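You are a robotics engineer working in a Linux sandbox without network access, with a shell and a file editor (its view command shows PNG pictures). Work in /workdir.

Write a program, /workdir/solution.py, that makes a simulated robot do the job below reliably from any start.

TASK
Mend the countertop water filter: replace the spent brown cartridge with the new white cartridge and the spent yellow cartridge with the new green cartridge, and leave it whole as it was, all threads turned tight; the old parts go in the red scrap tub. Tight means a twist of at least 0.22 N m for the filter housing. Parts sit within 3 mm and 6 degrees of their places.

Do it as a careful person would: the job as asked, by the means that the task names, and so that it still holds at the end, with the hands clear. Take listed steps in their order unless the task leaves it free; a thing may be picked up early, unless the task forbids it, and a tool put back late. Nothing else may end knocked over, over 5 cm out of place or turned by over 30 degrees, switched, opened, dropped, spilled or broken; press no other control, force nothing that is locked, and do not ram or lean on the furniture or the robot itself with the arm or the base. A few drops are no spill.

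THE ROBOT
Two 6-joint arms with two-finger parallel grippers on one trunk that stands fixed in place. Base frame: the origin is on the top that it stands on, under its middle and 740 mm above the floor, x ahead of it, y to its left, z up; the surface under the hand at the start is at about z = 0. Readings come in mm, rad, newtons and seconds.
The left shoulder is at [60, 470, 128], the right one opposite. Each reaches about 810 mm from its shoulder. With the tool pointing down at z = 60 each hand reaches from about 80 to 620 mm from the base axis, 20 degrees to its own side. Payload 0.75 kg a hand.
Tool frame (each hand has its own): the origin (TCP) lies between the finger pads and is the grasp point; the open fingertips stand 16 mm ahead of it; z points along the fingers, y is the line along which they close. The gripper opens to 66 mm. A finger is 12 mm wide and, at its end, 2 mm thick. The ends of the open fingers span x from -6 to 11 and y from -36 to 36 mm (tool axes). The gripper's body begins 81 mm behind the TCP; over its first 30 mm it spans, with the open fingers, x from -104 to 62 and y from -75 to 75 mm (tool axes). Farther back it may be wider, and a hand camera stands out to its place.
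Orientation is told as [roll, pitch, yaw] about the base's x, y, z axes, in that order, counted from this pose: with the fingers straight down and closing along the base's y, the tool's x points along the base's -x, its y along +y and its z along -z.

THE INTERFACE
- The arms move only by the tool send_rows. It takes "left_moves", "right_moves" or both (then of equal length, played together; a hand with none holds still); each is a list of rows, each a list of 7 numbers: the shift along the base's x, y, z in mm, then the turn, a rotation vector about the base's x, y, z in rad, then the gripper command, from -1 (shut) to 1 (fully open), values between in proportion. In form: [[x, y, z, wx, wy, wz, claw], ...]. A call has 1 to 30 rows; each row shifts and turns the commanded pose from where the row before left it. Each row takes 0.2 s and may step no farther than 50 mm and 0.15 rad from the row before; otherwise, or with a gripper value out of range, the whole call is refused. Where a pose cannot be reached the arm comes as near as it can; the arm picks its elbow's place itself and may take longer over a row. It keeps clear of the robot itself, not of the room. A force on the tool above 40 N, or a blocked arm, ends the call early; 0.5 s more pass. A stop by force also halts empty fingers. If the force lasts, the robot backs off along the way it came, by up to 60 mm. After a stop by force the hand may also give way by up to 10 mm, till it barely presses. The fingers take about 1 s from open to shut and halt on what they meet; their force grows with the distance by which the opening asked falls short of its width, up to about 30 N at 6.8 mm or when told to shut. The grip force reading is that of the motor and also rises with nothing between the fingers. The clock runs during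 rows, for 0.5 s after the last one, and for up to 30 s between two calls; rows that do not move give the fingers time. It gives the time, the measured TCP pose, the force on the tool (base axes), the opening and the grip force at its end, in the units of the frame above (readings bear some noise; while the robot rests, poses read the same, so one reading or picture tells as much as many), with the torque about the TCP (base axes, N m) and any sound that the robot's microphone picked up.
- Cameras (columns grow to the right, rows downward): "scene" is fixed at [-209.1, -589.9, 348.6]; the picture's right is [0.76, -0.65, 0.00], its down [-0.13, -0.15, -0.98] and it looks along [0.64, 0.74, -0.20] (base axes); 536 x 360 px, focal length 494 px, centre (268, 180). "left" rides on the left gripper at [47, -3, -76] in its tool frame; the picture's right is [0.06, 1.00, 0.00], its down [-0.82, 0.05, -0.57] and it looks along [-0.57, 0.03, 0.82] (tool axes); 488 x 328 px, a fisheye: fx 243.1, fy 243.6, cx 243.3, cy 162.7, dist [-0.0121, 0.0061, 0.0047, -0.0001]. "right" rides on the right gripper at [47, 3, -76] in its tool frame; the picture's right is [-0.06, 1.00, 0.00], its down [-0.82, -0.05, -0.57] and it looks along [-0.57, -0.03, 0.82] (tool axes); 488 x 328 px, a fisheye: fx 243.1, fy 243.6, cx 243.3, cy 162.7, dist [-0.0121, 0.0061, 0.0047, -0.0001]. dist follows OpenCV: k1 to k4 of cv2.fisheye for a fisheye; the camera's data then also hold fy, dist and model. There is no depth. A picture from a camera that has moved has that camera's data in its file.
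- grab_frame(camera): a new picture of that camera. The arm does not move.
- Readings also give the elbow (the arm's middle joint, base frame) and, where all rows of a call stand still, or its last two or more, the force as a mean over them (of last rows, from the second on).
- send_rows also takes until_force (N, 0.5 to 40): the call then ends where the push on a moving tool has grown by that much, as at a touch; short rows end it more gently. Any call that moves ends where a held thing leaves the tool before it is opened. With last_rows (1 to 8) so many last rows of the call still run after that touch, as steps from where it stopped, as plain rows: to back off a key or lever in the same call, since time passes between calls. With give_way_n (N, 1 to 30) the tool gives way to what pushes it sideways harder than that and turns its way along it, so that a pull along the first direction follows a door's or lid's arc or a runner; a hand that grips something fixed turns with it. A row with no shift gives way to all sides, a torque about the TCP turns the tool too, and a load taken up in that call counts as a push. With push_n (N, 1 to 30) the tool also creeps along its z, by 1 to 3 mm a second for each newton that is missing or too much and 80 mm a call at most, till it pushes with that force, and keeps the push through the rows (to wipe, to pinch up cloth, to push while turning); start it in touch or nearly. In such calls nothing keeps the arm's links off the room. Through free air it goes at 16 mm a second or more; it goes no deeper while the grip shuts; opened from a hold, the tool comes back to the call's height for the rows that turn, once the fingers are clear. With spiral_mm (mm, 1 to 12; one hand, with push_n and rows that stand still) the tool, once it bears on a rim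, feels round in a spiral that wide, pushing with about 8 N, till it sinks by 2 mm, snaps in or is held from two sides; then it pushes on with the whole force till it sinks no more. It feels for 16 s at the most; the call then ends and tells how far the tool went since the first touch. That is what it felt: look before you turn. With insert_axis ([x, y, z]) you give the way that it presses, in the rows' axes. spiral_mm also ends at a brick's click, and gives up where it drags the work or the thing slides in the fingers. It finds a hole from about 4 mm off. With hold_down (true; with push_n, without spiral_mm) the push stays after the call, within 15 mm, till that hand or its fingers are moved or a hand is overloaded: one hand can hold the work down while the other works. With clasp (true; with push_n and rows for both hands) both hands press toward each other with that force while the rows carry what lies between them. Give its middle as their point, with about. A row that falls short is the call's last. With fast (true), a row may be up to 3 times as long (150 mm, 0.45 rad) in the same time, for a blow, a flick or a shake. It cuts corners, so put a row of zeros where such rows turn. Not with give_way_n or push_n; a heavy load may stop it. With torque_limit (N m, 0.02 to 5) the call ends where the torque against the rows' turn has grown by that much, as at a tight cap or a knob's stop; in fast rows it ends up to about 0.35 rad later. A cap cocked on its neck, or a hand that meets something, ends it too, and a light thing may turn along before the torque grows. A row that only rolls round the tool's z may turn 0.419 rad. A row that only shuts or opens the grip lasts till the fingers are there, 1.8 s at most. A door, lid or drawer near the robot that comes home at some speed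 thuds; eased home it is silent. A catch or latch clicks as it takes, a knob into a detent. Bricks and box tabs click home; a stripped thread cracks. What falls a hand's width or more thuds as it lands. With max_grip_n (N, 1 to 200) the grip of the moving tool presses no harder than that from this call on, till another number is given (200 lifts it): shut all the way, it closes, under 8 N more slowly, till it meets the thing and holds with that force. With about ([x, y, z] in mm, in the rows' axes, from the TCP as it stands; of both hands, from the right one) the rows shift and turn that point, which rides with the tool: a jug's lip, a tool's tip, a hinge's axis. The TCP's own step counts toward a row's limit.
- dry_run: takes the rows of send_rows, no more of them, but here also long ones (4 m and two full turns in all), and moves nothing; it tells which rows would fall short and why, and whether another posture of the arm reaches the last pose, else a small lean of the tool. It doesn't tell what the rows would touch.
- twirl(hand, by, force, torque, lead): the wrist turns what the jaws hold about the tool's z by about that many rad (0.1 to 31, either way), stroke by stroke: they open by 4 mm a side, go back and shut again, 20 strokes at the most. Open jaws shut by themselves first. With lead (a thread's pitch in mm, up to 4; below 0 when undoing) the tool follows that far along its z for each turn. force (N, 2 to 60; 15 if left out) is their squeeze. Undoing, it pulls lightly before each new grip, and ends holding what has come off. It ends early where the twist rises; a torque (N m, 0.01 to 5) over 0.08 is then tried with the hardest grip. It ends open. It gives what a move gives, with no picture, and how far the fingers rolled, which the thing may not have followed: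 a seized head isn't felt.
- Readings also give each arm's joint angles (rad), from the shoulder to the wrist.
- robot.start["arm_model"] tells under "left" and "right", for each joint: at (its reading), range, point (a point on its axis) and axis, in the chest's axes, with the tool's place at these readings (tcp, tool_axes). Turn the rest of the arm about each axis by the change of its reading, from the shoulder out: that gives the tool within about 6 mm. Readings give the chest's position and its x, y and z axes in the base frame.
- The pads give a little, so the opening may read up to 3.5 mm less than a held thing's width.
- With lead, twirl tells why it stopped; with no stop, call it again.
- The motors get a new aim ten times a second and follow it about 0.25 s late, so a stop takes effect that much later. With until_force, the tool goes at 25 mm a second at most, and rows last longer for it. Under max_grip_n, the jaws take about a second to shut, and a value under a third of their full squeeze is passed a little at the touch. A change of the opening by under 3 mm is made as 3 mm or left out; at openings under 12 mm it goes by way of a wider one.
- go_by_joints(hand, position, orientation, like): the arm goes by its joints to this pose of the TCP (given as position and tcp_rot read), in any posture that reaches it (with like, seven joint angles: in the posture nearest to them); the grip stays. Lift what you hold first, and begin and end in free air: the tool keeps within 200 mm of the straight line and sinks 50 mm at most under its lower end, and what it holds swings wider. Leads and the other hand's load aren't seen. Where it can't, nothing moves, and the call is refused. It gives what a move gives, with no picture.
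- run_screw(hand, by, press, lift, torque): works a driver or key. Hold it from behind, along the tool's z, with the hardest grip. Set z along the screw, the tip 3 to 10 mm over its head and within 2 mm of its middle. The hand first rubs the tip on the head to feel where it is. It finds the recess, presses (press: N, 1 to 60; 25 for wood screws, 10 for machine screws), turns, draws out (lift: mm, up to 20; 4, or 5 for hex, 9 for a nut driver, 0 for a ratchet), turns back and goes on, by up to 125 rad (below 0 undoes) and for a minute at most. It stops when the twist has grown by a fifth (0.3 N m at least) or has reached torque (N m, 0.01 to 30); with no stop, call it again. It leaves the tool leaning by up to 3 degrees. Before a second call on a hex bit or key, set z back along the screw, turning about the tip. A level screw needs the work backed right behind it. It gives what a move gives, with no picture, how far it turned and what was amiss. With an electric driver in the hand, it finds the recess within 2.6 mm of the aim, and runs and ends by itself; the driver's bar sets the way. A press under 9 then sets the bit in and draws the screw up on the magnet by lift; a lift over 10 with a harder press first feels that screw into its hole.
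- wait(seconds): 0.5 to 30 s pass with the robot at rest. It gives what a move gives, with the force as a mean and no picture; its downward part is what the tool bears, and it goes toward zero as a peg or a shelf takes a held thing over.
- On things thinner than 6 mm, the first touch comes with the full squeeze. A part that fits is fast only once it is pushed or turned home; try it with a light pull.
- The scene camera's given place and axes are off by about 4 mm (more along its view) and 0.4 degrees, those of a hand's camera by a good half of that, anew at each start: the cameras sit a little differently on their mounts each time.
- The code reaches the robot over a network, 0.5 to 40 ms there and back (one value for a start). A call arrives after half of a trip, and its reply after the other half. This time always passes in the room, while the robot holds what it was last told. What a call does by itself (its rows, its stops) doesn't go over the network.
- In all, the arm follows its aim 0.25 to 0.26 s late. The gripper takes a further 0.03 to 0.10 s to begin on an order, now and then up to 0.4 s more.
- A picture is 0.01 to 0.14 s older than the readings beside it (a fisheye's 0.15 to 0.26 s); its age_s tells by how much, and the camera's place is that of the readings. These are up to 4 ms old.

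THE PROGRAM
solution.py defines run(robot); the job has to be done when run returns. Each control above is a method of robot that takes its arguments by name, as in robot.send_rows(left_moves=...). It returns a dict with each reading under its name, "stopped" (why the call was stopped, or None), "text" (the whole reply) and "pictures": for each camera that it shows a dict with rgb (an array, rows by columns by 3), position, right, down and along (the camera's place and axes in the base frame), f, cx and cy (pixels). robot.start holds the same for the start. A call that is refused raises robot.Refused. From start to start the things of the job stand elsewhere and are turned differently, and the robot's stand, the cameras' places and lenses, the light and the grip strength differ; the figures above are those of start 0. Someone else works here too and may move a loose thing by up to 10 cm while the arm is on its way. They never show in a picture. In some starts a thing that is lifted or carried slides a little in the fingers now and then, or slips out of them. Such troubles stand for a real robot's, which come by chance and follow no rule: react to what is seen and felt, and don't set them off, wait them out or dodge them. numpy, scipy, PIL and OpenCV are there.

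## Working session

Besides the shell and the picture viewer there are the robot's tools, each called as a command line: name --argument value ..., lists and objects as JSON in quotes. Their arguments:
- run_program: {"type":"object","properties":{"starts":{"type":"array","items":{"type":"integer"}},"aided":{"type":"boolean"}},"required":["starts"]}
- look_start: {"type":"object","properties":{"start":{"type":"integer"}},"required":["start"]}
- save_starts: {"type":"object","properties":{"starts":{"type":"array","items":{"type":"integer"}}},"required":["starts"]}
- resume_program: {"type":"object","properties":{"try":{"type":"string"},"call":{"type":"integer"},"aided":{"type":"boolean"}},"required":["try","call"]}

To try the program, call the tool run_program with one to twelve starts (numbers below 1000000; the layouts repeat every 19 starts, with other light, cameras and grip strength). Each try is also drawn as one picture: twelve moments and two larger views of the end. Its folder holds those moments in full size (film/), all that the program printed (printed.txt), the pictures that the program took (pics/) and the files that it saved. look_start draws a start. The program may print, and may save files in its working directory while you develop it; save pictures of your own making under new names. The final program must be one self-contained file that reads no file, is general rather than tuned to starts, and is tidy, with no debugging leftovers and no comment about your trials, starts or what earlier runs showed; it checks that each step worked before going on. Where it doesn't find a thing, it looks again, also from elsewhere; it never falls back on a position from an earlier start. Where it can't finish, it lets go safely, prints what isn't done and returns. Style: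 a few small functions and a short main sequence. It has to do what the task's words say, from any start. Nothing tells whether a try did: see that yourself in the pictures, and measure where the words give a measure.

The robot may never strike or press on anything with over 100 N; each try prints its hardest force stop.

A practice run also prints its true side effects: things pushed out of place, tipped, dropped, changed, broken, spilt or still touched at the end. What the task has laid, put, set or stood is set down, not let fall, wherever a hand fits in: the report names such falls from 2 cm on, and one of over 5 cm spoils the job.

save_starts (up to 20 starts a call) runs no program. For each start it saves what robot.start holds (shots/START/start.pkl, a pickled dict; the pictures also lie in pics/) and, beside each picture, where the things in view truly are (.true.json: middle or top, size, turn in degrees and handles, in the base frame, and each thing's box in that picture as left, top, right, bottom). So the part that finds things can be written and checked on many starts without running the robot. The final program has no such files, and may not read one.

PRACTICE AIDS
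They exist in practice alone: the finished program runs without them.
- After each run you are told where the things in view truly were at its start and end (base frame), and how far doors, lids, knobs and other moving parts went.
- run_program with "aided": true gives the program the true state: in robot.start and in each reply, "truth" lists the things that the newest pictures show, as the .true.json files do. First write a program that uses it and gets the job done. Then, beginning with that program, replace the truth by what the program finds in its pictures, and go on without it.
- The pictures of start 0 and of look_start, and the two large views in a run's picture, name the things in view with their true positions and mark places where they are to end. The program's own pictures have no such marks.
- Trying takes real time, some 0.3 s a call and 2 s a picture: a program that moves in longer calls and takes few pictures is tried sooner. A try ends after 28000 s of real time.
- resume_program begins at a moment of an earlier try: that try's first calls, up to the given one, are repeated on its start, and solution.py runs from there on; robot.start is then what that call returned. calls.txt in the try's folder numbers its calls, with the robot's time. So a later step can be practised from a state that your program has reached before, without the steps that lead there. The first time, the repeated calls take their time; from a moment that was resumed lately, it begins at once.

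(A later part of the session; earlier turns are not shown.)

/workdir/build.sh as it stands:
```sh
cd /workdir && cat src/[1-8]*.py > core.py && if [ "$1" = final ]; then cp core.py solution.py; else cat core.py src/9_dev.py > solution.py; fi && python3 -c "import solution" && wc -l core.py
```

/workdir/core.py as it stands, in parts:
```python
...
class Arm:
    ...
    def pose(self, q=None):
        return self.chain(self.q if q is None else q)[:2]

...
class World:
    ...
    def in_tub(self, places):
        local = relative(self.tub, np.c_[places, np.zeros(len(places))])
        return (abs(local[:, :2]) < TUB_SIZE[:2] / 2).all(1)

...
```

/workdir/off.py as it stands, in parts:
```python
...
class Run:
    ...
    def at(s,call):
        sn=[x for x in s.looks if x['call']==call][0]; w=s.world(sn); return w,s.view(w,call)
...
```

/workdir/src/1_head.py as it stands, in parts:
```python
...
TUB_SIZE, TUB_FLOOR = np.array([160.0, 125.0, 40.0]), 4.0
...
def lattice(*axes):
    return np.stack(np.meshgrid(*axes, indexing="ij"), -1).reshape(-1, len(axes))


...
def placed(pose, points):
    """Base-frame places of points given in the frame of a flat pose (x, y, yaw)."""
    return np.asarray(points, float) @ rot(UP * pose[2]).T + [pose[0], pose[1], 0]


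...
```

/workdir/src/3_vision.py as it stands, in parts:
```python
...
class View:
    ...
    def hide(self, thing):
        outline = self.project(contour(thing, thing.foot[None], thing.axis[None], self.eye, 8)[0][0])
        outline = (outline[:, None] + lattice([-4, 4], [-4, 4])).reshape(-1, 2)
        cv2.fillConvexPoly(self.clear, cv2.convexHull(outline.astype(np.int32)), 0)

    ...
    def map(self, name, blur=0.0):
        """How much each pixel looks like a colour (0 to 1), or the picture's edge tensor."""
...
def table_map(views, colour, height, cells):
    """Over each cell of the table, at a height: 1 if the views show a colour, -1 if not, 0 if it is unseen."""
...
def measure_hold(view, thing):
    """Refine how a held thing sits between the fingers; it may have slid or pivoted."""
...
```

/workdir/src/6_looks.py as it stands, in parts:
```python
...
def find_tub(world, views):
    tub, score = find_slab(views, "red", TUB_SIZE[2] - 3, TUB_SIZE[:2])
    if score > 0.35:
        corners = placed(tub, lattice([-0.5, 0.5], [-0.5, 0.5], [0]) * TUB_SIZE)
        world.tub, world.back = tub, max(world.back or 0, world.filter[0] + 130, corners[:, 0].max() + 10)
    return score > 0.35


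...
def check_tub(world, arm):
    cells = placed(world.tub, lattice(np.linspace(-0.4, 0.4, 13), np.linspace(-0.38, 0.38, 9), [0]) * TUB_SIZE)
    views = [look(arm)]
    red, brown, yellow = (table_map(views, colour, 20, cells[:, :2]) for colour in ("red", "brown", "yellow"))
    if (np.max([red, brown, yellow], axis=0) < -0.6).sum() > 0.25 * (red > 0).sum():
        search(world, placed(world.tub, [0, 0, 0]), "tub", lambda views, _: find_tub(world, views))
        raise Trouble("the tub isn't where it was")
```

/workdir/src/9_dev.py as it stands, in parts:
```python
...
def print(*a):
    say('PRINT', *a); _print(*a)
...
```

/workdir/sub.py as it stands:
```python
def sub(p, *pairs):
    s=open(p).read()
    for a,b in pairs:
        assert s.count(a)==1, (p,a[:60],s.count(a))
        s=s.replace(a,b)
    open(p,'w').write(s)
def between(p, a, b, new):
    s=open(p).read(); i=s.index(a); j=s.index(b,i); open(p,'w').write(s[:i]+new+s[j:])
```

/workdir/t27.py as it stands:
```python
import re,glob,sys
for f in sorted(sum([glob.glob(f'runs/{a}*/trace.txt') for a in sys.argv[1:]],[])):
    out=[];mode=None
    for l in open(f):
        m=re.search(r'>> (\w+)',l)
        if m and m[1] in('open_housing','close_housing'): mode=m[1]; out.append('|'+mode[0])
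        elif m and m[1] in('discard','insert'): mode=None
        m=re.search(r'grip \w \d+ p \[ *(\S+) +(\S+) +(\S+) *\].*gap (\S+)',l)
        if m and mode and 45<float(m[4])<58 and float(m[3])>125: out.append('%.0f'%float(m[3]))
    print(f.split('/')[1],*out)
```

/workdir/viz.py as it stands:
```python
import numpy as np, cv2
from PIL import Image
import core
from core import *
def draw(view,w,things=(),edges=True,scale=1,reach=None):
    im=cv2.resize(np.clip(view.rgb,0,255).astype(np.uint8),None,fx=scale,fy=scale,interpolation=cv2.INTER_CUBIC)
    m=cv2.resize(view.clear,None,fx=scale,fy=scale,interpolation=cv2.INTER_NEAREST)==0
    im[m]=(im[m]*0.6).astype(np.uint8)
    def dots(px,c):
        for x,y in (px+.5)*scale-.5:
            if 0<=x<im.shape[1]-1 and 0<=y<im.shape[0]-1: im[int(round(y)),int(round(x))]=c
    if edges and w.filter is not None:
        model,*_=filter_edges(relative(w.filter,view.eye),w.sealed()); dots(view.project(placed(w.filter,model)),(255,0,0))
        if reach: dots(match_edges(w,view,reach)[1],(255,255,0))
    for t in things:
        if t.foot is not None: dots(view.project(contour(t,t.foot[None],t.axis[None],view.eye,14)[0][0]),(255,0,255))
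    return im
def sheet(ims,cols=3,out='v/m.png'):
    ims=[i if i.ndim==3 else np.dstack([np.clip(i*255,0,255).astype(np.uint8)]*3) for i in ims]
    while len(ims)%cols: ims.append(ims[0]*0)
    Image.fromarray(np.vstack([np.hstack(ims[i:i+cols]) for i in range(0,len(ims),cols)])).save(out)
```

```bash
cd /workdir && python3 t27.py 026; n=$(grep -n "find its thread" runs/026_start17/trace.txt | head -1 | cut -d: -f1); sed -n $((n-16)),$((n+20))p runs/026_start17/trace.txt | grep -v choose | cut -c1-170; n=$(grep -n "Mishap" runs/026_start12/trace.txt | head -1 | cut -d: -f1); sed -n $((n-13)),$((n))p runs/026_start12/trace.txt | grep -v "choose\| roll " | cut -c1-170; n=$(grep -n "Mishap" runs/026_start15/trace.txt | head -1 | cut -d: -f1); sed -n $((n-7)),$((n))p runs/026_start15/trace.txt | grep -v "choose\| roll " | cut -c1-170
```

```text
026_start12 |o 137 139 142 145 |c 144 142 139 137 |o 137 140 143 145 |c 147 143 140 138
026_start15 |o 139 144 149 151 |c 137 139 138 136 |o 136 138 141 143 |c 148 145 142 139
026_start17 |o 139 141 146 149 |c |c 148 144 142 139 |o 138 140 144 146 |c 146 143 140 138
026_start2 |o 137 140 142 145 |c 149 145 142 140 |o 137 139 141 144 |c 146 143 139 137
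[197 t=303]        line l 1 p [196.4  15.3 241.4] tip z 144.5 miss [-1.   0.1 -0.5] 0.5 F [-5.8, 17.0, -9.6] T [-0.14, -0.04, 0.05] j6 1.20 gap 52.4 
[199 t=304]     hold housing of the brown cartridge 0.81 [  1.6   0.2 100.9] -0.6 gap 52.4 est [195.4  16.  196.5] tilt 0.8 err [-3.6  2.  -1.5] truetilt 2
[199 t=304]     align 1 True filter [198.9 -67.6] -0.1 fit 212/0.96 err [-1.1  2.4]
[200 t=305]        settle l 1 p [198.3  15.6 242.6] tip z 141.7 miss [ 0.  -0.9  1.2] 0.5 F [-5.5, 15.6, -9.6] T [-0.18, 0.05, 0.02] j6 1.20 gap 52.4 
[201 t=308]        line l 1 p [199.9  16.8 157.9] tip z 57.0 miss [  1.4   1.7 -10. ] 1.2 F [4.6, -16.4, 1.8] T [0.11, 0.08, 0.1] j6 1.20 gap 52.4 
[203 t=309]     hold housing of the brown cartridge 0.78 [ 1.8  0.1 98. ] -0.7 gap 52.4 est [198.9  17.7 115.9] tilt 1.2 err [-3.1  0.7  1.9] truetilt 2
[203 t=309]     align 1 True filter [200.  -68.5] -0.1 fit 136/0.90 err [0.  1.5]
[204 t=311]        line l 1 p [196.9  15.5 158.3] tip z 60.3 miss [-1.8 -1.1  0.4] 0.2 F [5.5, -15.9, 1.0] T [0.14, -0.01, 0.01] j6 1.20 gap 52.4 
[208 t=314]        settle l 5 p [197.6  16.  158. ] tip z 60.0 miss [-0.6 -0.9  0.1] 0.5 F [4.9, -16.5, 1.9] T [0.19, -0.03, -0.03] j6 1.20 gap 52.4 
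[209 t=315]        line l 1 p [197.5  13.5 156. ] tip z 58.0 miss [-0.8 -4.4  4. ] 0.9 F [-0.2, -0.8, 4.2] T [0.14, -0.06, -0.07] j6 1.20 gap 52.4 
[212 t=319]        lower l 3 p [198.3  13.4 153.7] tip z 55.7  F [1.4, -7.0, 15.5] T [0.71, 0.05, 0.0] j6 1.20 gap 52.4 4.673696748437621
[213 t=321]        roll l 1 p [203.6  14.  153.7] tip z 55.8  F [1.5, -0.6, 10.9] T [0.28, -0.01, -0.26] j6 1.44 gap 52.4 True
[213 t=321]     on_thread False [204.7  10.4  55.8] -0.26 est [198.9  17.7 115.9] tilt 1.2 err [-7.1  4.7  5.9] truetilt 1
[215 t=323]        lower l 2 p [203.5  13.1 152.5] tip z 54.6  F [3.6, -6.7, 21.7] T [0.79, 0.04, -0.12] j6 1.44 gap 52.6 3.558987545218116
[216 t=326]        roll l 1 p [205.9  14.7 152.1] tip z 54.3  F [3.9, -4.9, 21.1] T [0.78, 0.21, -0.31] j6 1.68 gap 52.6 True
[216 t=326]     on_thread False [207.6   9.2  54.3] -0.31 est [198.9  17.7 115.9] tilt 1.2 err [-9.1  3.7  5.9] truetilt 0
[216 t=326] PRINT Mishap: the housing of the brown cartridge doesn't find its thread
[216 t=326] >> recover 
[217 t=329]        line l 1 p [201.2  15.7 239.5] tip z 141.7 miss [-5.6  1.1 -1.3] 0.6 F [-4.3, 15.8, -8.1] T [-0.11, -0.1, -0.1] j6 1.70 gap 52.6 
[217 t=329] >> close_housing left brown
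[217 t=329] >> put_on left housing of the brown cartridge brown
[218 t=332]        line l 1 p [170.  118.6 242.2] tip z 144.5 miss [ 1.8 -3.8  2.8] 0.9 F [4.5, -10.1, 4.3] T [0.18, 0.01, -0.05] j6 1.70 gap 52.6 
[219 t=334]        swing l 1 p [166.2 122.1 244.2] tip z 146.2  F [-2.7, 9.5, -6.8] T [-0.15, 0.03, 0.14] j6 1.20 gap 52.6 
[220 t=337]        line l 1 p [197.7  15.9 241.1] tip z 143.1 miss [-1.  -0.7 -1.9] 0.2 F [-4.6, 16.1, -9.6] T [-0.12, -0.07, -0.12] j6 1.20 gap 52.6 
[222 t=338]     hold housing of the brown cartridge 0.69 [-0.6  2.8 97.2] 1.5 gap 52.6 est [197.5  18.7 199.8] tilt 2.3 err [-3.5  2.7  0.8] truetilt 3
[222 t=338]     align 1 True filter [199.  -68.2] -0.2 fit 191/0.86 err [-1.   1.8]
[223 t=339]        line l 1 p [198.4  13.2 242. ] tip z 144.8 miss [-0.6 -0.5  0.9] 0.3 F [-6.2, 17.0, -9.6] T [-0.14, -0.13, 0.04] j6 1.20 gap 52.6 
[223 t=339]        settle l 1 p [198.4  13.2 242. ] tip z 144.8 miss [-0.6 -0.5  0.9] 0.3 F [-6.2, 17.0, -9.6] T [-0.14, -0.13, 0.04] j6 1.20 gap 52.6 
[224 t=342]        line l 1 p [200.4  15.2 159.8] tip z 62.6 miss [ 0.4  2.1 -4.4] 0.7 F [3.9, -16.8, 2.1] T [0.11, -0.07, 0.06] j6 1.19 gap 52.6 
[226 t=343]     hold housing of the brown cartridge 0.72 [-0.1  2.8 93.9] 1.5 gap 52.6 est [197.8  18.3 121.9] tilt 0.7 err [-3.2  2.3  3.9] truetilt 4
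[226 t=343]     align 1 True filter [200.4 -68.4] -0.1 fit 157/0.97 err [0.4 1.6]
[227 t=344]        settle l 1 p [201.   13.3 158.8] tip z 65.0 miss [-0.3 -0.5 -1. ] 0.2 F [5.7, -16.5, 1.2] T [0.11, 0.13, -0.11] j6 1.19 gap 52.6 
[228 t=346]        line l 1 p [201.6  13.6 150.8] tip z 56.9 miss [ 0.7 -0.6  2.9] 0.2 F [5.1, -14.0, 1.3] T [0.09, 0.1, 0.06] j6 1.19 gap 52.6 
[230 t=348]        lower l 2 p [201.5  13.9 150.4] tip z 56.5  F [4.2, -10.5, 8.5] T [0.28, 0.08, 0.04] j6 1.19 gap 52.6 5.451011533782463
[231 t=350]        roll l 1 p [201.3  14.2 150.2] tip z 56.3  F [2.1, -5.5, 3.7] T [0.08, 0.06, -0.1] j6 1.42 gap 52.6 True
[231 t=350]     on_thread False [199.   15.5  56.3] -0.1 est [197.8  18.3 121.9] tilt 0.7 err [-4.2  4.3 13.9] truetilt 3
[364 t=613]     hold yellow cartridge 0.82 [60.8  0.6 45.5] -49.8 gap 29.4 est [223.7 197.6 318.1] tilt 49.8 err [-0.3 -4.4  1.1] truetilt 53
[367 t=616]     hold yellow cartridge 0.83 [61.   0.3 45.2] -49.9 gap 29.4 est [221.4 173.4 318.7] tilt 50.1 err [-0.6 -2.6  0.7] truetilt 53
[369 t=628]        swing l 2 p [259.7 423.6 291.5] tip z 246.2  F [5.4, -3.2, 4.2] T [0.11, 0.1, -0.09] j6 0.23 gap 29.4 
[370 t=631]        swing r 1 p [ 200.1 -183.3  298.1] tip z 298.1  F [-2.4, -6.8, -5.9] T [-0.11, 0.05, 0.15] j6 1.13 gap 52.8 
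[388 t=644]     slab red 0.43
[388 t=644]     tub 12 True [198.  234.   -1.4] [([195.0, 235.0, 20.0], -75.0)]
[388 t=644] PRINT Mishap: the tub isn't where it was
[294 t=500]     hold yellow cartridge 0.83 [71.5  0.3 25.3] -67.9 gap 27.4 est [310.4 176.8 112.3] tilt 83.3 err [-2.6 -1.2 -0.7] truetilt 74
[295 t=505]        line l 1 p [280.9 170.4  27.1] tip z 21.2 miss [-0.2 -2.   2.6] 0.2 F [-2.1, 0.0, 6.3] T [0.21, -0.28, -0.07] j6 -1.67 gap 27.4 
[295 t=505] >> let_go left
[297 t=507]        grip l 1 p [281.7 170.7  27.1] tip z 27.1  F [0.1, 0.3, 0.1] T [-0.11, -0.01, -0.07] j6 -1.67 gap 42.2 
[298 t=509]        line l 1 p [267.6 162.6  92.2] tip z 92.2 miss [ 2.4 -4.5  5.2] 1.1 F [0.3, 2.0, -5.2] T [-0.11, -0.12, 0.01] j6 -1.69 gap 42.2 
[300 t=510]     see yellow cartridge 0.42 lying 20 [271.  135.4  20.5]
[300 t=510]     see yellow cartridge 0.82 lying 120 [268.3 140.1  20.5]
[300 t=510] PRINT Mishap: the yellow cartridge isn't where it was
```

```bash
cd /workdir && grep -n ">> search" -B4 runs/026_start12/trace.txt | cut -c1-150; grep "slab" runs/026_start12/trace.txt; cat > t31.py <<'E'
from off import *
def job(d):
    out=[]
    try: r=Run(d)
    except Exception: return out
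    if 'left' not in r.start['pictures'] or 'right' not in r.start['pictures']: return out
    for sn in r.looks:
        h=sn['held'][0]
        if sn['side']!='left' or not h or h[:5] not in('brown','yello') or len(list(sn['things'].values())[0])!=6: continue
        w,v=r.at(sn['call']); a=v.arm
        if not w.in_tub(a.pose()[1][None,:2])[0] or a.pose()[1][2]>130: continue
        measure_hold(v,a.held); v.hide(a.held)
        cells = placed(w.tub, lattice(np.linspace(-0.4, 0.4, 13), np.linspace(-0.38, 0.38, 9), [0]) * TUB_SIZE)
        red, brown, yellow = (table_map([v], colour, 20, cells[:, :2]) for colour in ("red", "brown", "yellow"))
        out.append(f"{d[5:]} {sn['call']} {(np.max([red, brown, yellow], axis=0) < -0.6).sum()}/{(red > 0).sum()}")
    return out
if __name__=='__main__':
    from multiprocessing import Pool
    print(*sum(Pool(2).map(job,sorted(glob.glob('runs/02[4-6]*')),1),[]),sep='; ')
E
python3 t31.py
```

```text
327-[324 t=558]        line l 1 p [ 39.   91.2 207.9] tip z 131.4 miss [0.5 1.6 1.2] 0.3 F [0.2, 0.1, -7.4] T [-0.18, 0.02, -0.08] j6 1.85 gap 29.4 
328-[325 t=564]        swing l 1 p [223.  210.8 174.9] tip z 150.5  F [-3.8, 4.7, -2.7] T [-0.01, -0.13, 0.1] j6 -0.24 gap 29.4 
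329-[326 t=566]        line l 1 p [222.7 211.7 106.1] tip z 82.4 miss [ 0.2  1.5 -2.3] 0.3 F [1.5, 0.3, 2.4] T [0.09, 0.05, -0.12] j6 -0.23 gap 29.4 
330-[328 t=567]     hold yellow cartridge 0.77 [62.2  0.3 44.2] -54.0 gap 29.4 est [215.9 238.5  97.7] tilt 71.5 err [ 2.9 -4.5 -0.3] truetilt 71
331:[328 t=567] >> search tub
[42 t=35]     slab blue 0.16
[42 t=35]     slab blue 0.25
[42 t=35]     slab red 0.63
[73 t=101]     slab red 0.63
[347 t=588]     slab red 0.34
[388 t=644]     slab red 0.43
024_start10 129 0/24; 024_start10 289 0/11; 024_start10 296 2/21; 024_start10 303 3/20; 024_start10 310 3/14; 024_start10 319 11/8; 024_start10 383 0/8; 024_start11 187 0/25; 024_start11 396 0/17; 024_start12 138 0/20; 024_start13 130 0/21; 024_start13 307 0/8; 024_start14 137 0/20; 024_start14 330 0/12; 024_start17 131 0/28; 024_start2 132 2/28; 024_start2 771 0/14; 025_start10 144 0/21; 025_start10 302 0/11; 025_start12 132 0/23; 025_start12 361 0/7; 025_start15 129 0/31; 025_start17 127 0/33; 025_start17 323 0/24; 025_start17 330 0/21; 025_start17 338 0/19; 025_start2 125 0/20; 025_start7 128 2/20; 025_start7 323 0/13; 026_start12 136 0/25; 026_start12 328 3/7; 026_start12 393 1/8; 026_start15 133 0/73; 026_start15 294 0/15; 026_start17 136 0/81; 026_start17 352 0/15; 026_start2 134 0/18; 026_start2 320 0/57
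```

```bash
cd /workdir && cat > ed.py <<'E'
from sub import *
sub('src/6_looks.py',('.sum() > 0.25 * (red > 0).sum()','.sum() > 3 + 0.25 * (red > 0).sum()'),
('''    if score > 0.35:
        corners''','''    if score > 0.3:
        corners'''),('    return score > 0.35\n','    return score > 0.3\n'))
E
python3 ed.py && sh build.sh; cat sm.py
```

```text
1572 core.py
import sys,glob,re
for d in sorted(sum((glob.glob(f'runs/{p}*') for p in sys.argv[1:]),[])):
    try: L=open(d+'/trace.txt').read().split('\n')
    except FileNotFoundError: print(d,'no trace'); continue
    def vals(pat): return [float(m.group(1)) for l in L for m in [re.search(pat,l)] if m]
    see=vals(r' see .* (\d\.\d\d) \w+ 20 '); hold=vals(r' hold .*cartridge (\d\.\d\d) \['); fit=vals(r'align 1 .* fit \d+/(\S+)'); n=vals(r'align 1 .* fit (\d+)/')
    sock=vals(r'in_socket .* (\S+)$'); sd=vals(r'screw_down ([\d.]+)'); mg=vals(r' margin (\S+)')
    tq=[l.split()[-2] for l,nx in zip(L,L[1:]) if ' tighten ' in l and '>> let_go' in nx]
    print(d[5:], 'see %.2f hold %.2f fit %.2f/%d sock %s'%(min(see,default=9),min(hold,default=9),min(fit,default=9),min(n,default=0),sock[:6]),'turn',sd,'tq',tq,'margin',mg)
    for l in L:
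        if ('PRINT' in l and 'mended' not in l) or 'Traceback' in l or ('   !' in l and 'torque grew' not in l): print('    ',l[:170])
```

run_program --starts '[19,20,22,23,24,25,27,28]' --aided true

```text
start 19: the program ran to its end; ended at 680 s after 406 calls; force stops 0; side effects: none; picture: runs/027_start19/film.png
truly, at the start (base frame, mm): red seal middle [350.0, 65.0, 40.0], turned -90.0 degrees; white cartridge middle [222.0, -16.0, 48.0], turned -75.0 degrees; red seal middle [350.0, -20.0, 40.0], turned -90.0 degrees; black cartridge middle [350.0, -20.0, 86.0], turned -90.0 degrees; red seal middle [350.0, -105.0, 40.0], turned -90.0 degrees; green cartridge middle [124.0, 45.0, 48.0], turned 168.0 degrees; filter housing middle [350.0, 65.0, 98.0], turned -90.0 degrees; filter housing middle [350.0, -20.0, 98.0], turned -90.0 degrees; filter housing middle [350.0, -105.0, 98.0], turned -90.0 degrees; filter spout middle [350.0, -215.0, 125.0], turned -90.0 degrees; spent brown cartridge middle [350.0, 65.0, 86.0], turned -90.0 degrees; spent yellow cartridge middle [350.0, -105.0, 86.0], turned -90.0 degrees; red scrap tub top [419.0, 275.0, 4.0], turned -106.0 degrees; filter base middle [350.0, -41.0, 30.0], turned -90.0 degrees; red scrap tub middle [419.0, 275.0, 20.0], turned -106.0 degrees; seal board middle [490.0, -190.0, 13.0], turned -90.0 degrees
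truly, at the end (base frame, mm): red seal middle [351.0, 65.0, 40.0], turned -90.0 degrees; white cartridge middle [351.0, 65.0, 86.0], turned -150.0 degrees; red seal middle [350.0, -20.0, 40.0], turned -90.0 degrees; black cartridge middle [351.0, -20.0, 86.0], turned -90.0 degrees; red seal middle [350.0, -105.0, 40.0], turned -90.0 degrees; green cartridge middle [351.0, -105.0, 86.0], turned -162.0 degrees; filter housing middle [351.0, 65.0, 98.0], turned 18.0 degrees; filter housing middle [350.0, -20.0, 98.0], turned -90.0 degrees; filter housing middle [350.0, -105.0, 98.0], turned -77.0 degrees; filter spout middle [350.0, -215.0, 125.0], turned -90.0 degrees; spent brown cartridge middle [389.0, 282.0, 21.0], turned -18.0 degrees; spent yellow cartridge middle [440.0, 264.0, 20.0], turned 161.0 degrees; red scrap tub top [418.0, 275.0, 4.0], turned -106.0 degrees; red scrap tub middle [418.0, 275.0, 20.0], turned -106.0 degrees; seal board middle [490.0, -190.0, 13.0], turned -90.0 degrees
The filter is mended.
calls 406 time 680.3 cpu 40

start 20: the program ran to its end; ended at 685 s after 394 calls; force stops 0; side effects: none; picture: runs/027_start20/film.png
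truly, at the start (base frame, mm): red seal middle [250.0, 65.0, 40.0], turned -90.0 degrees; white cartridge middle [41.0, 129.0, 48.0], turned 160.0 degrees; red seal middle [250.0, -20.0, 40.0], turned -90.0 degrees; black cartridge middle [250.0, -20.0, 86.0], turned -90.0 degrees; red seal middle [250.0, -105.0, 40.0], turned -90.0 degrees; green cartridge middle [142.0, 89.0, 48.0], turned -110.0 degrees; filter housing middle [250.0, 65.0, 98.0], turned -90.0 degrees; filter housing middle [250.0, -20.0, 98.0], turned -90.0 degrees; filter housing middle [250.0, -105.0, 98.0], turned -90.0 degrees; filter spout middle [250.0, -215.0, 125.0], turned -90.0 degrees; spent brown cartridge middle [250.0, 65.0, 86.0], turned -90.0 degrees; spent yellow cartridge middle [250.0, -105.0, 86.0], turned -90.0 degrees; red scrap tub top [258.0, 300.0, 4.0], turned 49.0 degrees; leaflet middle [484.0, 185.0, 133.0], turned -88.0 degrees; filter base middle [250.0, -41.0, 30.0], turned -90.0 degrees; seal board middle [390.0, -190.0, 13.0], turned -90.0 degrees
truly, at the end (base frame, mm): white cartridge middle [249.0, 65.0, 86.0], turned 115.0 degrees; black cartridge middle [250.0, -20.0, 86.0], turned -90.0 degrees; red seal middle [250.0, -105.0, 40.0], turned -90.0 degrees; green cartridge middle [250.0, -104.0, 86.0], turned -170.0 degrees; filter housing middle [250.0, 65.0, 98.0], turned 41.0 degrees; filter housing middle [250.0, -20.0, 98.0], turned -90.0 degrees; filter housing middle [250.0, -105.0, 98.0], turned -96.0 degrees; filter spout middle [250.0, -214.0, 125.0], turned -90.0 degrees; spent brown cartridge middle [232.0, 328.0, 20.0], turned -46.0 degrees; spent yellow cartridge middle [262.0, 286.0, 21.0], turned 138.0 degrees; red scrap tub top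 [258.0, 300.0, 4.0], turned 49.0 degrees; red scrap tub middle [258.0, 300.0, 20.0], turned 49.0 degrees; leaflet middle [484.0, 185.0, 133.0], turned -88.0 degrees; seal board middle [390.0, -190.0, 13.0], turned -90.0 degrees
The filter is mended.
calls 394 time 685.3 cpu 51

start 22: the program ran to its end; ended at 727 s after 427 calls; force stops 0; side effects: none; picture: runs/027_start22/film.png
truly, at the start (base frame, mm): red seal middle [300.0, 15.0, 40.0], turned -90.0 degrees; white cartridge middle [130.0, 148.0, 48.0], turned -105.0 degrees; red seal middle [300.0, -70.0, 40.0], turned -90.0 degrees; black cartridge middle [300.0, -70.0, 86.0], turned -90.0 degrees; red seal middle [300.0, -155.0, 40.0], turned -90.0 degrees; green cartridge middle [128.0, 22.0, 48.0], turned 106.0 degrees; filter housing middle [300.0, 15.0, 98.0], turned -90.0 degrees; filter housing middle [300.0, -70.0, 98.0], turned -90.0 degrees; filter housing middle [300.0, -155.0, 98.0], turned -90.0 degrees; filter spout middle [300.0, -265.0, 125.0], turned -90.0 degrees; spent brown cartridge middle [300.0, 15.0, 86.0], turned -90.0 degrees; spent yellow cartridge middle [300.0, -155.0, 86.0], turned -90.0 degrees; red scrap tub top [359.0, 218.0, 4.0], turned -93.0 degrees; filter base middle [300.0, -91.0, 30.0], turned -90.0 degrees; red scrap tub middle [359.0, 218.0, 20.0], turned -93.0 degrees; seal board middle [440.0, -240.0, 13.0], turned -90.0 degrees
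truly, at the end (base frame, mm): red seal middle [299.0, 14.0, 40.0], turned -90.0 degrees; white cartridge middle [299.0, 15.0, 86.0], turned -124.0 degrees; red seal middle [299.0, -71.0, 40.0], turned -90.0 degrees; black cartridge middle [299.0, -71.0, 86.0], turned -90.0 degrees; red seal middle [299.0, -156.0, 40.0], turned -90.0 degrees; green cartridge middle [298.0, -156.0, 86.0], turned 119.0 degrees; filter housing middle [299.0, 14.0, 98.0], turned 27.0 degrees; filter housing middle [299.0, -71.0, 98.0], turned -90.0 degrees; filter housing middle [299.0, -156.0, 98.0], turned -104.0 degrees; filter spout middle [298.0, -266.0, 125.0], turned -90.0 degrees; spent brown cartridge middle [337.0, 224.0, 20.0], turned -4.0 degrees; spent yellow cartridge middle [374.0, 209.0, 21.0], turned -1.0 degrees; red scrap tub top [359.0, 218.0, 4.0], turned -93.0 degrees; red scrap tub middle [359.0, 218.0, 20.0], turned -93.0 degrees; seal board middle [440.0, -240.0, 13.0], turned -90.0 degrees; filter base middle [299.0, -92.0, 30.0], turned -90.0 degrees
Mishap: the left arm was stopped: stopped in row 6 (left hand): the held thing left the tool; the commanded pose is now the measured one
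The filter is mended.
calls 427 time 726.6 cpu 49

start 23: the program ran to its end; ended at 671 s after 385 calls; force stops 0; side effects: none; picture: runs/027_start23/film.png
truly, at the start (base frame, mm): red seal middle [300.0, 15.0, 40.0], turned -90.0 degrees; white cartridge middle [158.0, -83.0, 48.0], turned -156.0 degrees; red seal middle [300.0, -70.0, 40.0], turned -90.0 degrees; black cartridge middle [300.0, -70.0, 86.0], turned -90.0 degrees; red seal middle [300.0, -155.0, 40.0], turned -90.0 degrees; green cartridge middle [153.0, 7.0, 48.0], turned 91.0 degrees; filter housing middle [300.0, 15.0, 98.0], turned -90.0 degrees; filter housing middle [300.0, -70.0, 98.0], turned -90.0 degrees; filter housing middle [300.0, -155.0, 98.0], turned -90.0 degrees; filter spout middle [300.0, -265.0, 125.0], turned -90.0 degrees; spent brown cartridge middle [300.0, 15.0, 86.0], turned -90.0 degrees; spent yellow cartridge middle [300.0, -155.0, 86.0], turned -90.0 degrees; red scrap tub top [335.0, 236.0, 4.0], turned -68.0 degrees; red scrap tub middle [335.0, 236.0, 20.0], turned -68.0 degrees; filter base middle [300.0, -91.0, 30.0], turned -90.0 degrees; leaflet middle [599.0, 26.0, 133.0], turned -91.0 degrees
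truly, at the end (base frame, mm): red seal middle [298.0, 16.0, 40.0], turned -89.0 degrees; white cartridge middle [298.0, 16.0, 86.0], turned -156.0 degrees; red seal middle [299.0, -69.0, 40.0], turned -89.0 degrees; black cartridge middle [299.0, -69.0, 86.0], turned -89.0 degrees; red seal middle [299.0, -154.0, 40.0], turned -89.0 degrees; green cartridge middle [299.0, -153.0, 86.0], turned 91.0 degrees; filter housing middle [298.0, 16.0, 98.0], turned 26.0 degrees; filter housing middle [299.0, -69.0, 98.0], turned -89.0 degrees; filter housing middle [299.0, -154.0, 98.0], turned -86.0 degrees; filter spout middle [300.0, -264.0, 125.0], turned -89.0 degrees; spent brown cartridge middle [352.0, 251.0, 20.0], turned 19.0 degrees; spent yellow cartridge middle [315.0, 236.0, 20.0], turned 20.0 degrees; red scrap tub top [336.0, 236.0, 4.0], turned -68.0 degrees; red scrap tub middle [336.0, 236.0, 20.0], turned -68.0 degrees; seal board middle [440.0, -240.0, 13.0], turned -90.0 degrees; filter base middle [299.0, -90.0, 30.0], turned -89.0 degrees
The filter is mended.
calls 385 time 670.8 cpu 54

start 24: the program ran to its end; ended at 708 s after 425 calls; force stops 0; side effects: none; picture: runs/027_start24/film.png
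truly, at the start (base frame, mm): red seal middle [300.0, 15.0, 40.0], turned -90.0 degrees; white cartridge middle [161.0, -61.0, 48.0], turned -161.0 degrees; red seal middle [300.0, -70.0, 40.0], turned -90.0 degrees; black cartridge middle [300.0, -70.0, 86.0], turned -90.0 degrees; red seal middle [300.0, -155.0, 40.0], turned -90.0 degrees; green cartridge middle [197.0, -158.0, 48.0], turned -63.0 degrees; filter housing middle [300.0, 15.0, 98.0], turned -90.0 degrees; filter housing middle [300.0, -70.0, 98.0], turned -90.0 degrees; filter housing middle [300.0, -155.0, 98.0], turned -90.0 degrees; filter spout middle [300.0, -265.0, 125.0], turned -90.0 degrees; spent brown cartridge middle [300.0, 15.0, 86.0], turned -90.0 degrees; spent yellow cartridge middle [300.0, -155.0, 86.0], turned -90.0 degrees; red scrap tub top [252.0, 234.0, 4.0], turned -91.0 degrees; seal board middle [440.0, -240.0, 13.0], turned -90.0 degrees; filter base middle [300.0, -91.0, 30.0], turned -90.0 degrees; red scrap tub middle [252.0, 234.0, 20.0], turned -91.0 degrees
truly, at the end (base frame, mm): red seal middle [300.0, 15.0, 40.0], turned -90.0 degrees; white cartridge middle [299.0, 15.0, 86.0], turned 124.0 degrees; red seal middle [300.0, -70.0, 40.0], turned -90.0 degrees; black cartridge middle [300.0, -70.0, 86.0], turned -90.0 degrees; red seal middle [300.0, -155.0, 40.0], turned -90.0 degrees; green cartridge middle [300.0, -154.0, 86.0], turned -18.0 degrees; filter housing middle [300.0, 15.0, 98.0], turned 28.0 degrees; filter housing middle [300.0, -70.0, 98.0], turned -90.0 degrees; filter housing middle [300.0, -155.0, 98.0], turned -85.0 degrees; filter spout middle [300.0, -264.0, 125.0], turned -90.0 degrees; spent brown cartridge middle [274.0, 238.0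, 20.0], turned 4.0 degrees; spent yellow cartridge middle [233.0, 231.0, 21.0], turned 178.0 degrees; red scrap tub top [252.0, 234.0, 4.0], turned -91.0 degrees; red scrap tub middle [252.0, 234.0, 20.0], turned -91.0 degrees; seal board middle [440.0, -240.0, 13.0], turned -90.0 degrees; filter base middle [300.0, -91.0, 30.0], turned -90.0 degrees
The filter is mended.
calls 425 time 708.1 cpu 57

start 25: the program ran to its end; ended at 724 s after 430 calls; force stops 0; side effects: none; picture: runs/027_start25/film.png
truly, at the start (base frame, mm): red seal middle [250.0, 115.0, 40.0], turned -90.0 degrees; white cartridge middle [32.0, 309.0, 48.0], turned 117.0 degrees; red seal middle [250.0, 30.0, 40.0], turned -90.0 degrees; black cartridge middle [250.0, 30.0, 86.0], turned -90.0 degrees; red seal middle [250.0, -55.0, 40.0], turned -90.0 degrees; green cartridge middle [122.0, 221.0, 48.0], turned 103.0 degrees; filter housing middle [250.0, 115.0, 98.0], turned -90.0 degrees; filter housing middle [250.0, 30.0, 98.0], turned -90.0 degrees; filter housing middle [250.0, -55.0, 98.0], turned -90.0 degrees; filter spout middle [250.0, -165.0, 125.0], turned -90.0 degrees; spent brown cartridge middle [250.0, 115.0, 86.0], turned -90.0 degrees; spent yellow cartridge middle [250.0, -55.0, 86.0], turned -90.0 degrees; red scrap tub top [318.0, 311.0, 4.0], turned -72.0 degrees; filter base middle [250.0, 9.0, 30.0], turned -90.0 degrees; red scrap tub middle [318.0, 311.0, 20.0], turned -72.0 degrees; leaflet middle [553.0, 139.0, 133.0], turned -88.0 degrees
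truly, at the end (base frame, mm): red seal middle [250.0, 115.0, 40.0], turned -90.0 degrees; white cartridge middle [249.0, 115.0, 86.0], turned 59.0 degrees; red seal middle [250.0, 30.0, 40.0], turned -90.0 degrees; black cartridge middle [250.0, 30.0, 86.0], turned -90.0 degrees; red seal middle [250.0, -55.0, 40.0], turned -90.0 degrees; green cartridge middle [250.0, -55.0, 86.0], turned 88.0 degrees; filter housing middle [250.0, 115.0, 98.0], turned 23.0 degrees; filter housing middle [250.0, 30.0, 98.0], turned -90.0 degrees; filter housing middle [250.0, -55.0, 98.0], turned -101.0 degrees; filter spout middle [250.0, -165.0, 125.0], turned -90.0 degrees; spent brown cartridge middle [356.0, 330.0, 20.0], turned -162.0 degrees; spent yellow cartridge middle [299.0, 315.0, 20.0], turned 20.0 degrees; red scrap tub top [318.0, 311.0, 4.0], turned -72.0 degrees; red scrap tub middle [318.0, 311.0, 20.0], turned -72.0 degrees; seal board middle [390.0, -140.0, 13.0], turned -90.0 degrees
The filter is mended.
calls 430 time 723.5 cpu 43

start 27: the program ran to its end; ended at 724 s after 425 calls; force stops 0; side effects: none; picture: runs/027_start27/film.png
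truly, at the start (base frame, mm): red seal middle [250.0, 115.0, 40.0], turned -90.0 degrees; white cartridge middle [56.0, 112.0, 48.0], turned -65.0 degrees; red seal middle [250.0, 30.0, 40.0], turned -90.0 degrees; black cartridge middle [250.0, 30.0, 86.0], turned -90.0 degrees; red seal middle [250.0, -55.0, 40.0], turned -90.0 degrees; green cartridge middle [130.0, 305.0, 48.0], turned -124.0 degrees; filter housing middle [250.0, 115.0, 98.0], turned -90.0 degrees; filter housing middle [250.0, 30.0, 98.0], turned -90.0 degrees; filter housing middle [250.0, -55.0, 98.0], turned -90.0 degrees; filter spout middle [250.0, -165.0, 125.0], turned -90.0 degrees; spent brown cartridge middle [250.0, 115.0, 86.0], turned -90.0 degrees; spent yellow cartridge middle [250.0, -55.0, 86.0], turned -90.0 degrees; red scrap tub top [281.0, 319.0, 4.0], turned -75.0 degrees; leaflet middle [489.0, 240.0, 133.0], turned -90.0 degrees; red scrap tub middle [281.0, 319.0, 20.0], turned -75.0 degrees; filter base middle [250.0, 9.0, 30.0], turned -90.0 degrees
truly, at the end (base frame, mm): red seal middle [250.0, 115.0, 40.0], turned -90.0 degrees; white cartridge middle [251.0, 115.0, 86.0], turned -53.0 degrees; red seal middle [250.0, 30.0, 40.0], turned -90.0 degrees; black cartridge middle [250.0, 30.0, 86.0], turned -90.0 degrees; red seal middle [250.0, -55.0, 40.0], turned -90.0 degrees; green cartridge middle [250.0, -55.0, 86.0], turned -94.0 degrees; filter housing middle [250.0, 115.0, 98.0], turned 29.0 degrees; filter housing middle [250.0, 30.0, 98.0], turned -90.0 degrees; filter housing middle [250.0, -55.0, 98.0], turned -106.0 degrees; filter spout middle [250.0, -164.0, 125.0], turned -90.0 degrees; spent brown cartridge middle [242.0, 305.0, 20.0],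 turned 17.0 degrees; spent yellow cartridge middle [297.0, 330.0, 21.0], turned 16.0 degrees; red scrap tub middle [280.0, 318.0, 20.0], turned -76.0 degrees; leaflet middle [489.0, 240.0, 133.0], turned -90.0 degrees; seal board middle [390.0, -140.0, 13.0], turned -90.0 degrees
The filter is mended.
calls 425 time 724.1 cpu 54

start 28: the program ran to its end; ended at 719 s after 421 calls; force stops 0; side effects: none; picture: runs/027_start28/film.png
truly, at the start (base frame, mm): red seal middle [300.0, 15.0, 40.0], turned -90.0 degrees; white cartridge middle [117.0, 273.0, 48.0], turned -3.0 degrees; red seal middle [300.0, -70.0, 40.0], turned -90.0 degrees; black cartridge middle [300.0, -70.0, 86.0], turned -90.0 degrees; red seal middle [300.0, -155.0, 40.0], turned -90.0 degrees; green cartridge middle [207.0, 203.0, 48.0], turned 79.0 degrees; filter housing middle [300.0, 15.0, 98.0], turned -90.0 degrees; filter housing middle [300.0, -70.0, 98.0], turned -90.0 degrees; filter housing middle [300.0, -155.0, 98.0], turned -90.0 degrees; filter spout middle [300.0, -265.0, 125.0], turned -90.0 degrees; spent brown cartridge middle [300.0, 15.0, 86.0], turned -90.0 degrees; spent yellow cartridge middle [300.0, -155.0, 86.0], turned -90.0 degrees; red scrap tub top [343.0, 214.0, 4.0], turned -97.0 degrees; seal board middle [440.0, -240.0, 13.0], turned -90.0 degrees; red scrap tub middle [343.0, 214.0, 20.0], turned -97.0 degrees; filter base middle [300.0, -91.0, 30.0], turned -90.0 degrees
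truly, at the end (base frame, mm): red seal middle [300.0, 15.0, 40.0], turned -90.0 degrees; white cartridge middle [300.0, 14.0, 86.0], turned -19.0 degrees; red seal middle [300.0, -70.0, 40.0], turned -90.0 degrees; black cartridge middle [300.0, -70.0, 86.0], turned -90.0 degrees; red seal middle [300.0, -155.0, 40.0], turned -90.0 degrees; green cartridge middle [300.0, -156.0, 86.0], turned 80.0 degrees; filter housing middle [300.0, 15.0, 98.0], turned 28.0 degrees; filter housing middle [300.0, -70.0, 98.0], turned -90.0 degrees; filter housing middle [300.0, -155.0, 98.0], turned -85.0 degrees; filter spout middle [300.0, -265.0, 125.0], turned -90.0 degrees; spent brown cartridge middle [325.0, 223.0, 20.0], turned -9.0 degrees; spent yellow cartridge middle [365.0, 213.0, 20.0], turned 171.0 degrees; red scrap tub middle [343.0, 214.0, 20.0], turned -97.0 degrees; seal board middle [440.0, -240.0, 13.0], turned -90.0 degrees; filter base middle [300.0, -91.0, 30.0], turned -90.0 degrees
Mishap: the green cartridge doesn't go into its socket
The filter is mended.
calls 421 time 719.2 cpu 44
```

```bash
cd /workdir; python3 sm.py 026 027; python3 t27.py 027; for s in 22 28; do n=$(grep -n "Mishap" runs/027_start$s/trace.txt | head -1 | cut -d: -f1); sed -n $((n-12)),$((n+$([ $s = 22 ] && echo 24 || echo 2)))p runs/027_start$s/trace.txt | grep -v "choose\| roll " | cut -c1-170; done
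```

```text
026_start12 see 0.61 hold 0.56 fit 0.70/73 sock [0.77, 0.8] turn [18.01, 18.02] tq ['1.03', '0.58'] margin [-5.0, -4.0]
     [388 t=644] PRINT Mishap: the tub isn't where it was
026_start15 see 0.42 hold 0.69 fit 0.73/40 sock [0.77, 0.03, 0.8] turn [18.07, 18.02] tq ['0.67', '0.86'] margin []
     [300 t=510] PRINT Mishap: the yellow cartridge isn't where it was
026_start17 see 0.51 hold 0.67 fit 0.79/72 sock [0.75, 0.8] turn [17.97, 18.04] tq ['0.73', '0.67'] margin []
     [216 t=326] PRINT Mishap: the housing of the brown cartridge doesn't find its thread
026_start2 see 0.60 hold 0.62 fit 0.77/78 sock [0.76, 0.81] turn [18.07, 17.98] tq ['0.68', '1.37'] margin []
027_start19 see 0.64 hold 0.63 fit 0.76/26 sock [0.75, 0.79] turn [18.14, 18.03] tq ['0.68', '1.14'] margin []
027_start20 see 0.64 hold 0.63 fit 0.86/58 sock [0.75, 0.79] turn [18.03, 18.04] tq ['0.99', '0.84'] margin []
027_start22 see 0.60 hold 0.65 fit 0.87/72 sock [0.73, 0.38, 0.79] turn [18.04, 17.96] tq ['0.93', '0.71'] margin []
     [174 t=280]    ! send_rows stopped in row 6 (left hand): the held thing left the tool; the commanded pose is now the measured one stopped in row 6 (left hand): the held t
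     [174 t=280] PRINT Mishap: the left arm was stopped: stopped in row 6 (left hand): the held thing left the tool; the commanded pose is now the measured one
027_start23 see 0.64 hold 0.67 fit 0.86/41 sock [0.76, 0.81] turn [18.03, 18.05] tq ['0.85', '0.81'] margin []
027_start24 see 0.58 hold 0.57 fit 0.85/73 sock [0.67, 0.8] turn [18.02, 17.94] tq ['0.62', '0.67'] margin []
027_start25 see 0.62 hold 0.68 fit 0.73/36 sock [0.73, 0.82] turn [18.09, 17.95] tq ['0.59', '0.66'] margin []
027_start27 see 0.56 hold 0.59 fit 0.84/57 sock [0.57, 0.8] turn [17.99, 18.01] tq ['0.65', '1.29'] margin []
027_start28 see 0.61 hold 0.66 fit 0.82/38 sock [0.79, 0.82] turn [18.01, 17.99] tq ['0.7', '0.68'] margin []
     [344 t=589] PRINT Mishap: the green cartridge doesn't go into its socket
027_start19 |o 142 147 151 150 |c 145 144 139 140 |o 140 146 148 150 |c 140 138 137 137
027_start20 |o 136 139 141 144 |c 146 143 140 139 |o 137 138 141 144 |c 144 140 137 136
027_start22 |o 140 144 149 150 |c |c 142 144 140 140 |o 136 139 141 143 |c 148 145 141 137
027_start23 |o 140 143 149 148 |c 145 143 142 141 |o 136 138 141 144 |c 146 143 141 138
027_start24 |o 139 145 150 150 |c 145 144 141 139 |o 137 139 142 144 |c 147 143 142 139
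027_start25 |o 137 139 141 144 |c 148 144 142 140 |o 138 140 141 144 |c 144 140 140 138
027_start27 |o 139 140 142 145 |c 146 143 141 138 |o 138 140 141 143 |c 141 137 136 138
027_start28 |o 140 145 150 150 |c 142 143 140 138 |o 138 139 142 144 |c 147 144 142 139
[163 t=264] >> pick left housing of the brown cartridge
[164 t=266]        grip l 1 p [302.8  13.5 180.9] tip z 180.9  F [-4.2, 8.5, -2.9] T [0.03, 0.09, -0.04] j6 1.11 gap 66.0 
[165 t=269]        swing l 1 p [202.8 236.9 160.5] tip z 160.5  F [2.8, -7.9, 2.0] T [0.09, 0.15, 0.14] j6 1.07 gap 66.0 
[167 t=270]     see housing of the brown cartridge 0.62 standing 20 [202.2 238.9   0. ]
[167 t=270]     track housing of the brown cartridge est [202.2 238.9  56. ] tilt 0.0 err [ 1.2 -1.1  0. ] truetilt 0
[168 t=272]        line l 1 p [201.5 241.3 134.8] tip z 134.8 miss [-0.7  2.4 -0.2] 0.3 F [-0.3, -1.5, 4.3] T [0.11, 0.12, 0.09] j6 1.06 gap 66.0 
[170 t=274]        settle l 2 p [202.1 238.3 132.7] tip z 132.7 miss [-0.1 -0.6 -2.3] 0.8 F [-0.5, -2.8, 0.9] T [0.07, 0.09, 0.14] j6 1.06 gap 66.0 
[171 t=275]        line l 1 p [204.1 238.4  99.3] tip z 99.3 miss [ 1.9 -0.5  2.3] 0.7 F [1.0, -0.8, 2.9] T [0.06, 0.11, 0.05] j6 1.06 gap 66.0 
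[172 t=276]        settle l 1 p [201.7 239.3  98.7] tip z 98.7 miss [-0.5  0.4  1.7] 0.4 F [1.4, -1.1, 1.8] T [-0.07, -0.08, -0.07] j6 1.06 gap 66.0 
[173 t=278]        grip l 1 p [199.8 240.4  97.7] tip z 97.7  F [0.5, 1.4, 4.2] T [0.06, 0.06, -0.13] j6 1.07 gap 52.4 
[174 t=280]    ! send_rows stopped in row 6 (left hand): the held thing left the tool; the commanded pose is now the measured one stopped in row 6 (left hand): the held t
[174 t=280] PRINT Mishap: the left arm was stopped: stopped in row 6 (left hand): the held thing left the tool; the commanded pose is now the measured one
[174 t=280] >> recover 
[174 t=280] >> let_go left
[176 t=283]        grip l 1 p [199.6 239.6 141.3] tip z 141.3  F [0.9, -2.9, 0.9] T [0.06, 0.1, 0.03] j6 1.06 gap 66.0 
[177 t=285]        line l 1 p [199.1 241.7 202.7] tip z 202.7 miss [-1.   1.4 -0.6] 0.3 F [-0.4, -1.0, -5.1] T [-0.11, -0.02, 0.08] j6 1.06 gap 66.0 
[177 t=285] >> search housing of the brown cartridge
[179 t=287]        swing l 1 p [193.4 256.1 251.4] tip z 251.4  F [0.5, 0.8, -4.9] T [-0.15, -0.01, 0.06] j6 1.06 gap 66.0 
[197 t=301]     align 6 True filter [302.4 -70. ] -0.3 fit 352/0.88 err [2.4 0. ]
[197 t=301]     see housing of the brown cartridge 0.51 standing 170 [199.4 239.5   0. ]
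[197 t=301]     in_socket housing of the brown cartridge brown 0.38
[197 t=301]     see housing of the brown cartridge 0.38 lying 170 [420.1 156.4  31. ]
[197 t=301]     find_loose housing of the brown cartridge 6 170 True None est [199.4 239.5  56. ] tilt 0.0 err [ 4.4 -0.5  0. ] truetilt 0
[197 t=301] >> close_housing left brown
[197 t=301] >> put_on left housing of the brown cartridge brown
[197 t=301] >> pick left housing of the brown cartridge
[199 t=318]        swing l 2 p [197.4 237.8 155.7] tip z 155.7  F [1.6, -0.3, 3.6] T [0.09, 0.06, -0.11] j6 1.07 gap 66.0 
[201 t=319]     see housing of the brown cartridge 0.63 standing 20 [196.2 239.    0. ]
[331 t=576]        line r 1 p [ 305.8 -151.5  172.4] tip z 91.3 miss [3.6 3.5 7.3] 2.1 F [2.7, 1.8, 2.7] T [-0.14, 0.01, -0.02] j6 0.64 gap 30.5 
[333 t=577]     hold green cartridge 0.77 [-1.5 -0.1 82.1] 0.6 gap 30.5 est [ 307.4 -150.3  137.8] tilt 2.4 err [ 6.4  1.7 -0.2] truetilt 2
[333 t=577]     align 1 True filter [305.8 -68.6] -0.4 fit 158/0.96 err [5.8 1.4]
[334 t=579]        line r 1 p [ 301.  -156.3  168. ] tip z 85.9 miss [-4.2 -3.5 -4.4] 0.8 F [-7.1, -8.1, -4.9] T [0.03, -0.13, -0.11] j6 0.63 gap 30.5 
[335 t=580]        line r 1 p [ 304.8 -152.8  173.1] tip z 91.0 miss [0.2 0.9 0.6] 0.0 F [-4.6, -3.7, -3.4] T [-0.11, 0.07, 0.07] j6 0.62 gap 30.5 
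[335 t=580]        settle r 2 p [ 304.8 -152.8  173.1] tip z 91.0 miss [0.2 0.9 0.6] 0.0 F [-4.6, -3.7, -3.4] T [-0.11, 0.07, 0.07] j6 0.62 gap 30.5 
[336 t=581]        line r 1 p [ 304.1 -153.5  148.3] tip z 66.2 miss [-0.2  1.   1.2] 0.6 F [0.7, 2.0, 3.4] T [-0.14, 0.0, -0.04] j6 0.62 gap 30.5 
[338 t=582]     hold green cartridge 0.80 [-0.4  0.1 81.9] 0.1 gap 30.5 est [ 304.2 -153.1  113.9] tilt 0.5 err [ 5.2  0.9 -0.1] truetilt 0
[338 t=582]     align 1 True filter [305.6 -68.7] -0.3 fit 158/0.97 err [5.6 1.3]
[341 t=586]        settle r 3 p [ 305.9 -154.   146.3] tip z 64.4 miss [ 0.8  0.  -2. ] 0.2 F [-2.7, -2.1, 0.1] T [-0.15, 0.02, 0.05] j6 0.62 gap 30.5 
[342 t=587]        line r 1 p [ 306.8 -151.6  141.6] tip z 59.7 miss [2.6 3.6 5.7] 1.1 F [1.6, 1.2, 8.5] T [-0.13, 0.14, 0.12] j6 0.62 gap 30.5 
[344 t=589]        lower r 2 p [ 308.4 -151.   141.3] tip z 59.4  F [3.0, 2.8, 16.0] T [-0.43, 0.19, 0.07] j6 0.62 gap 30.5 21.398466492097356
[344 t=589] PRINT Mishap: the green cartridge doesn't go into its socket
[344 t=589] >> recover 
[345 t=592]        line r 1 p [ 306.8 -150.8  225.5] tip z 143.6 miss [-2.   0.3  0.6] 0.3 F [-0.1, -0.9, -6.5] T [0.13, -0.03, 0.01] j6 0.63 gap 30.5 
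```

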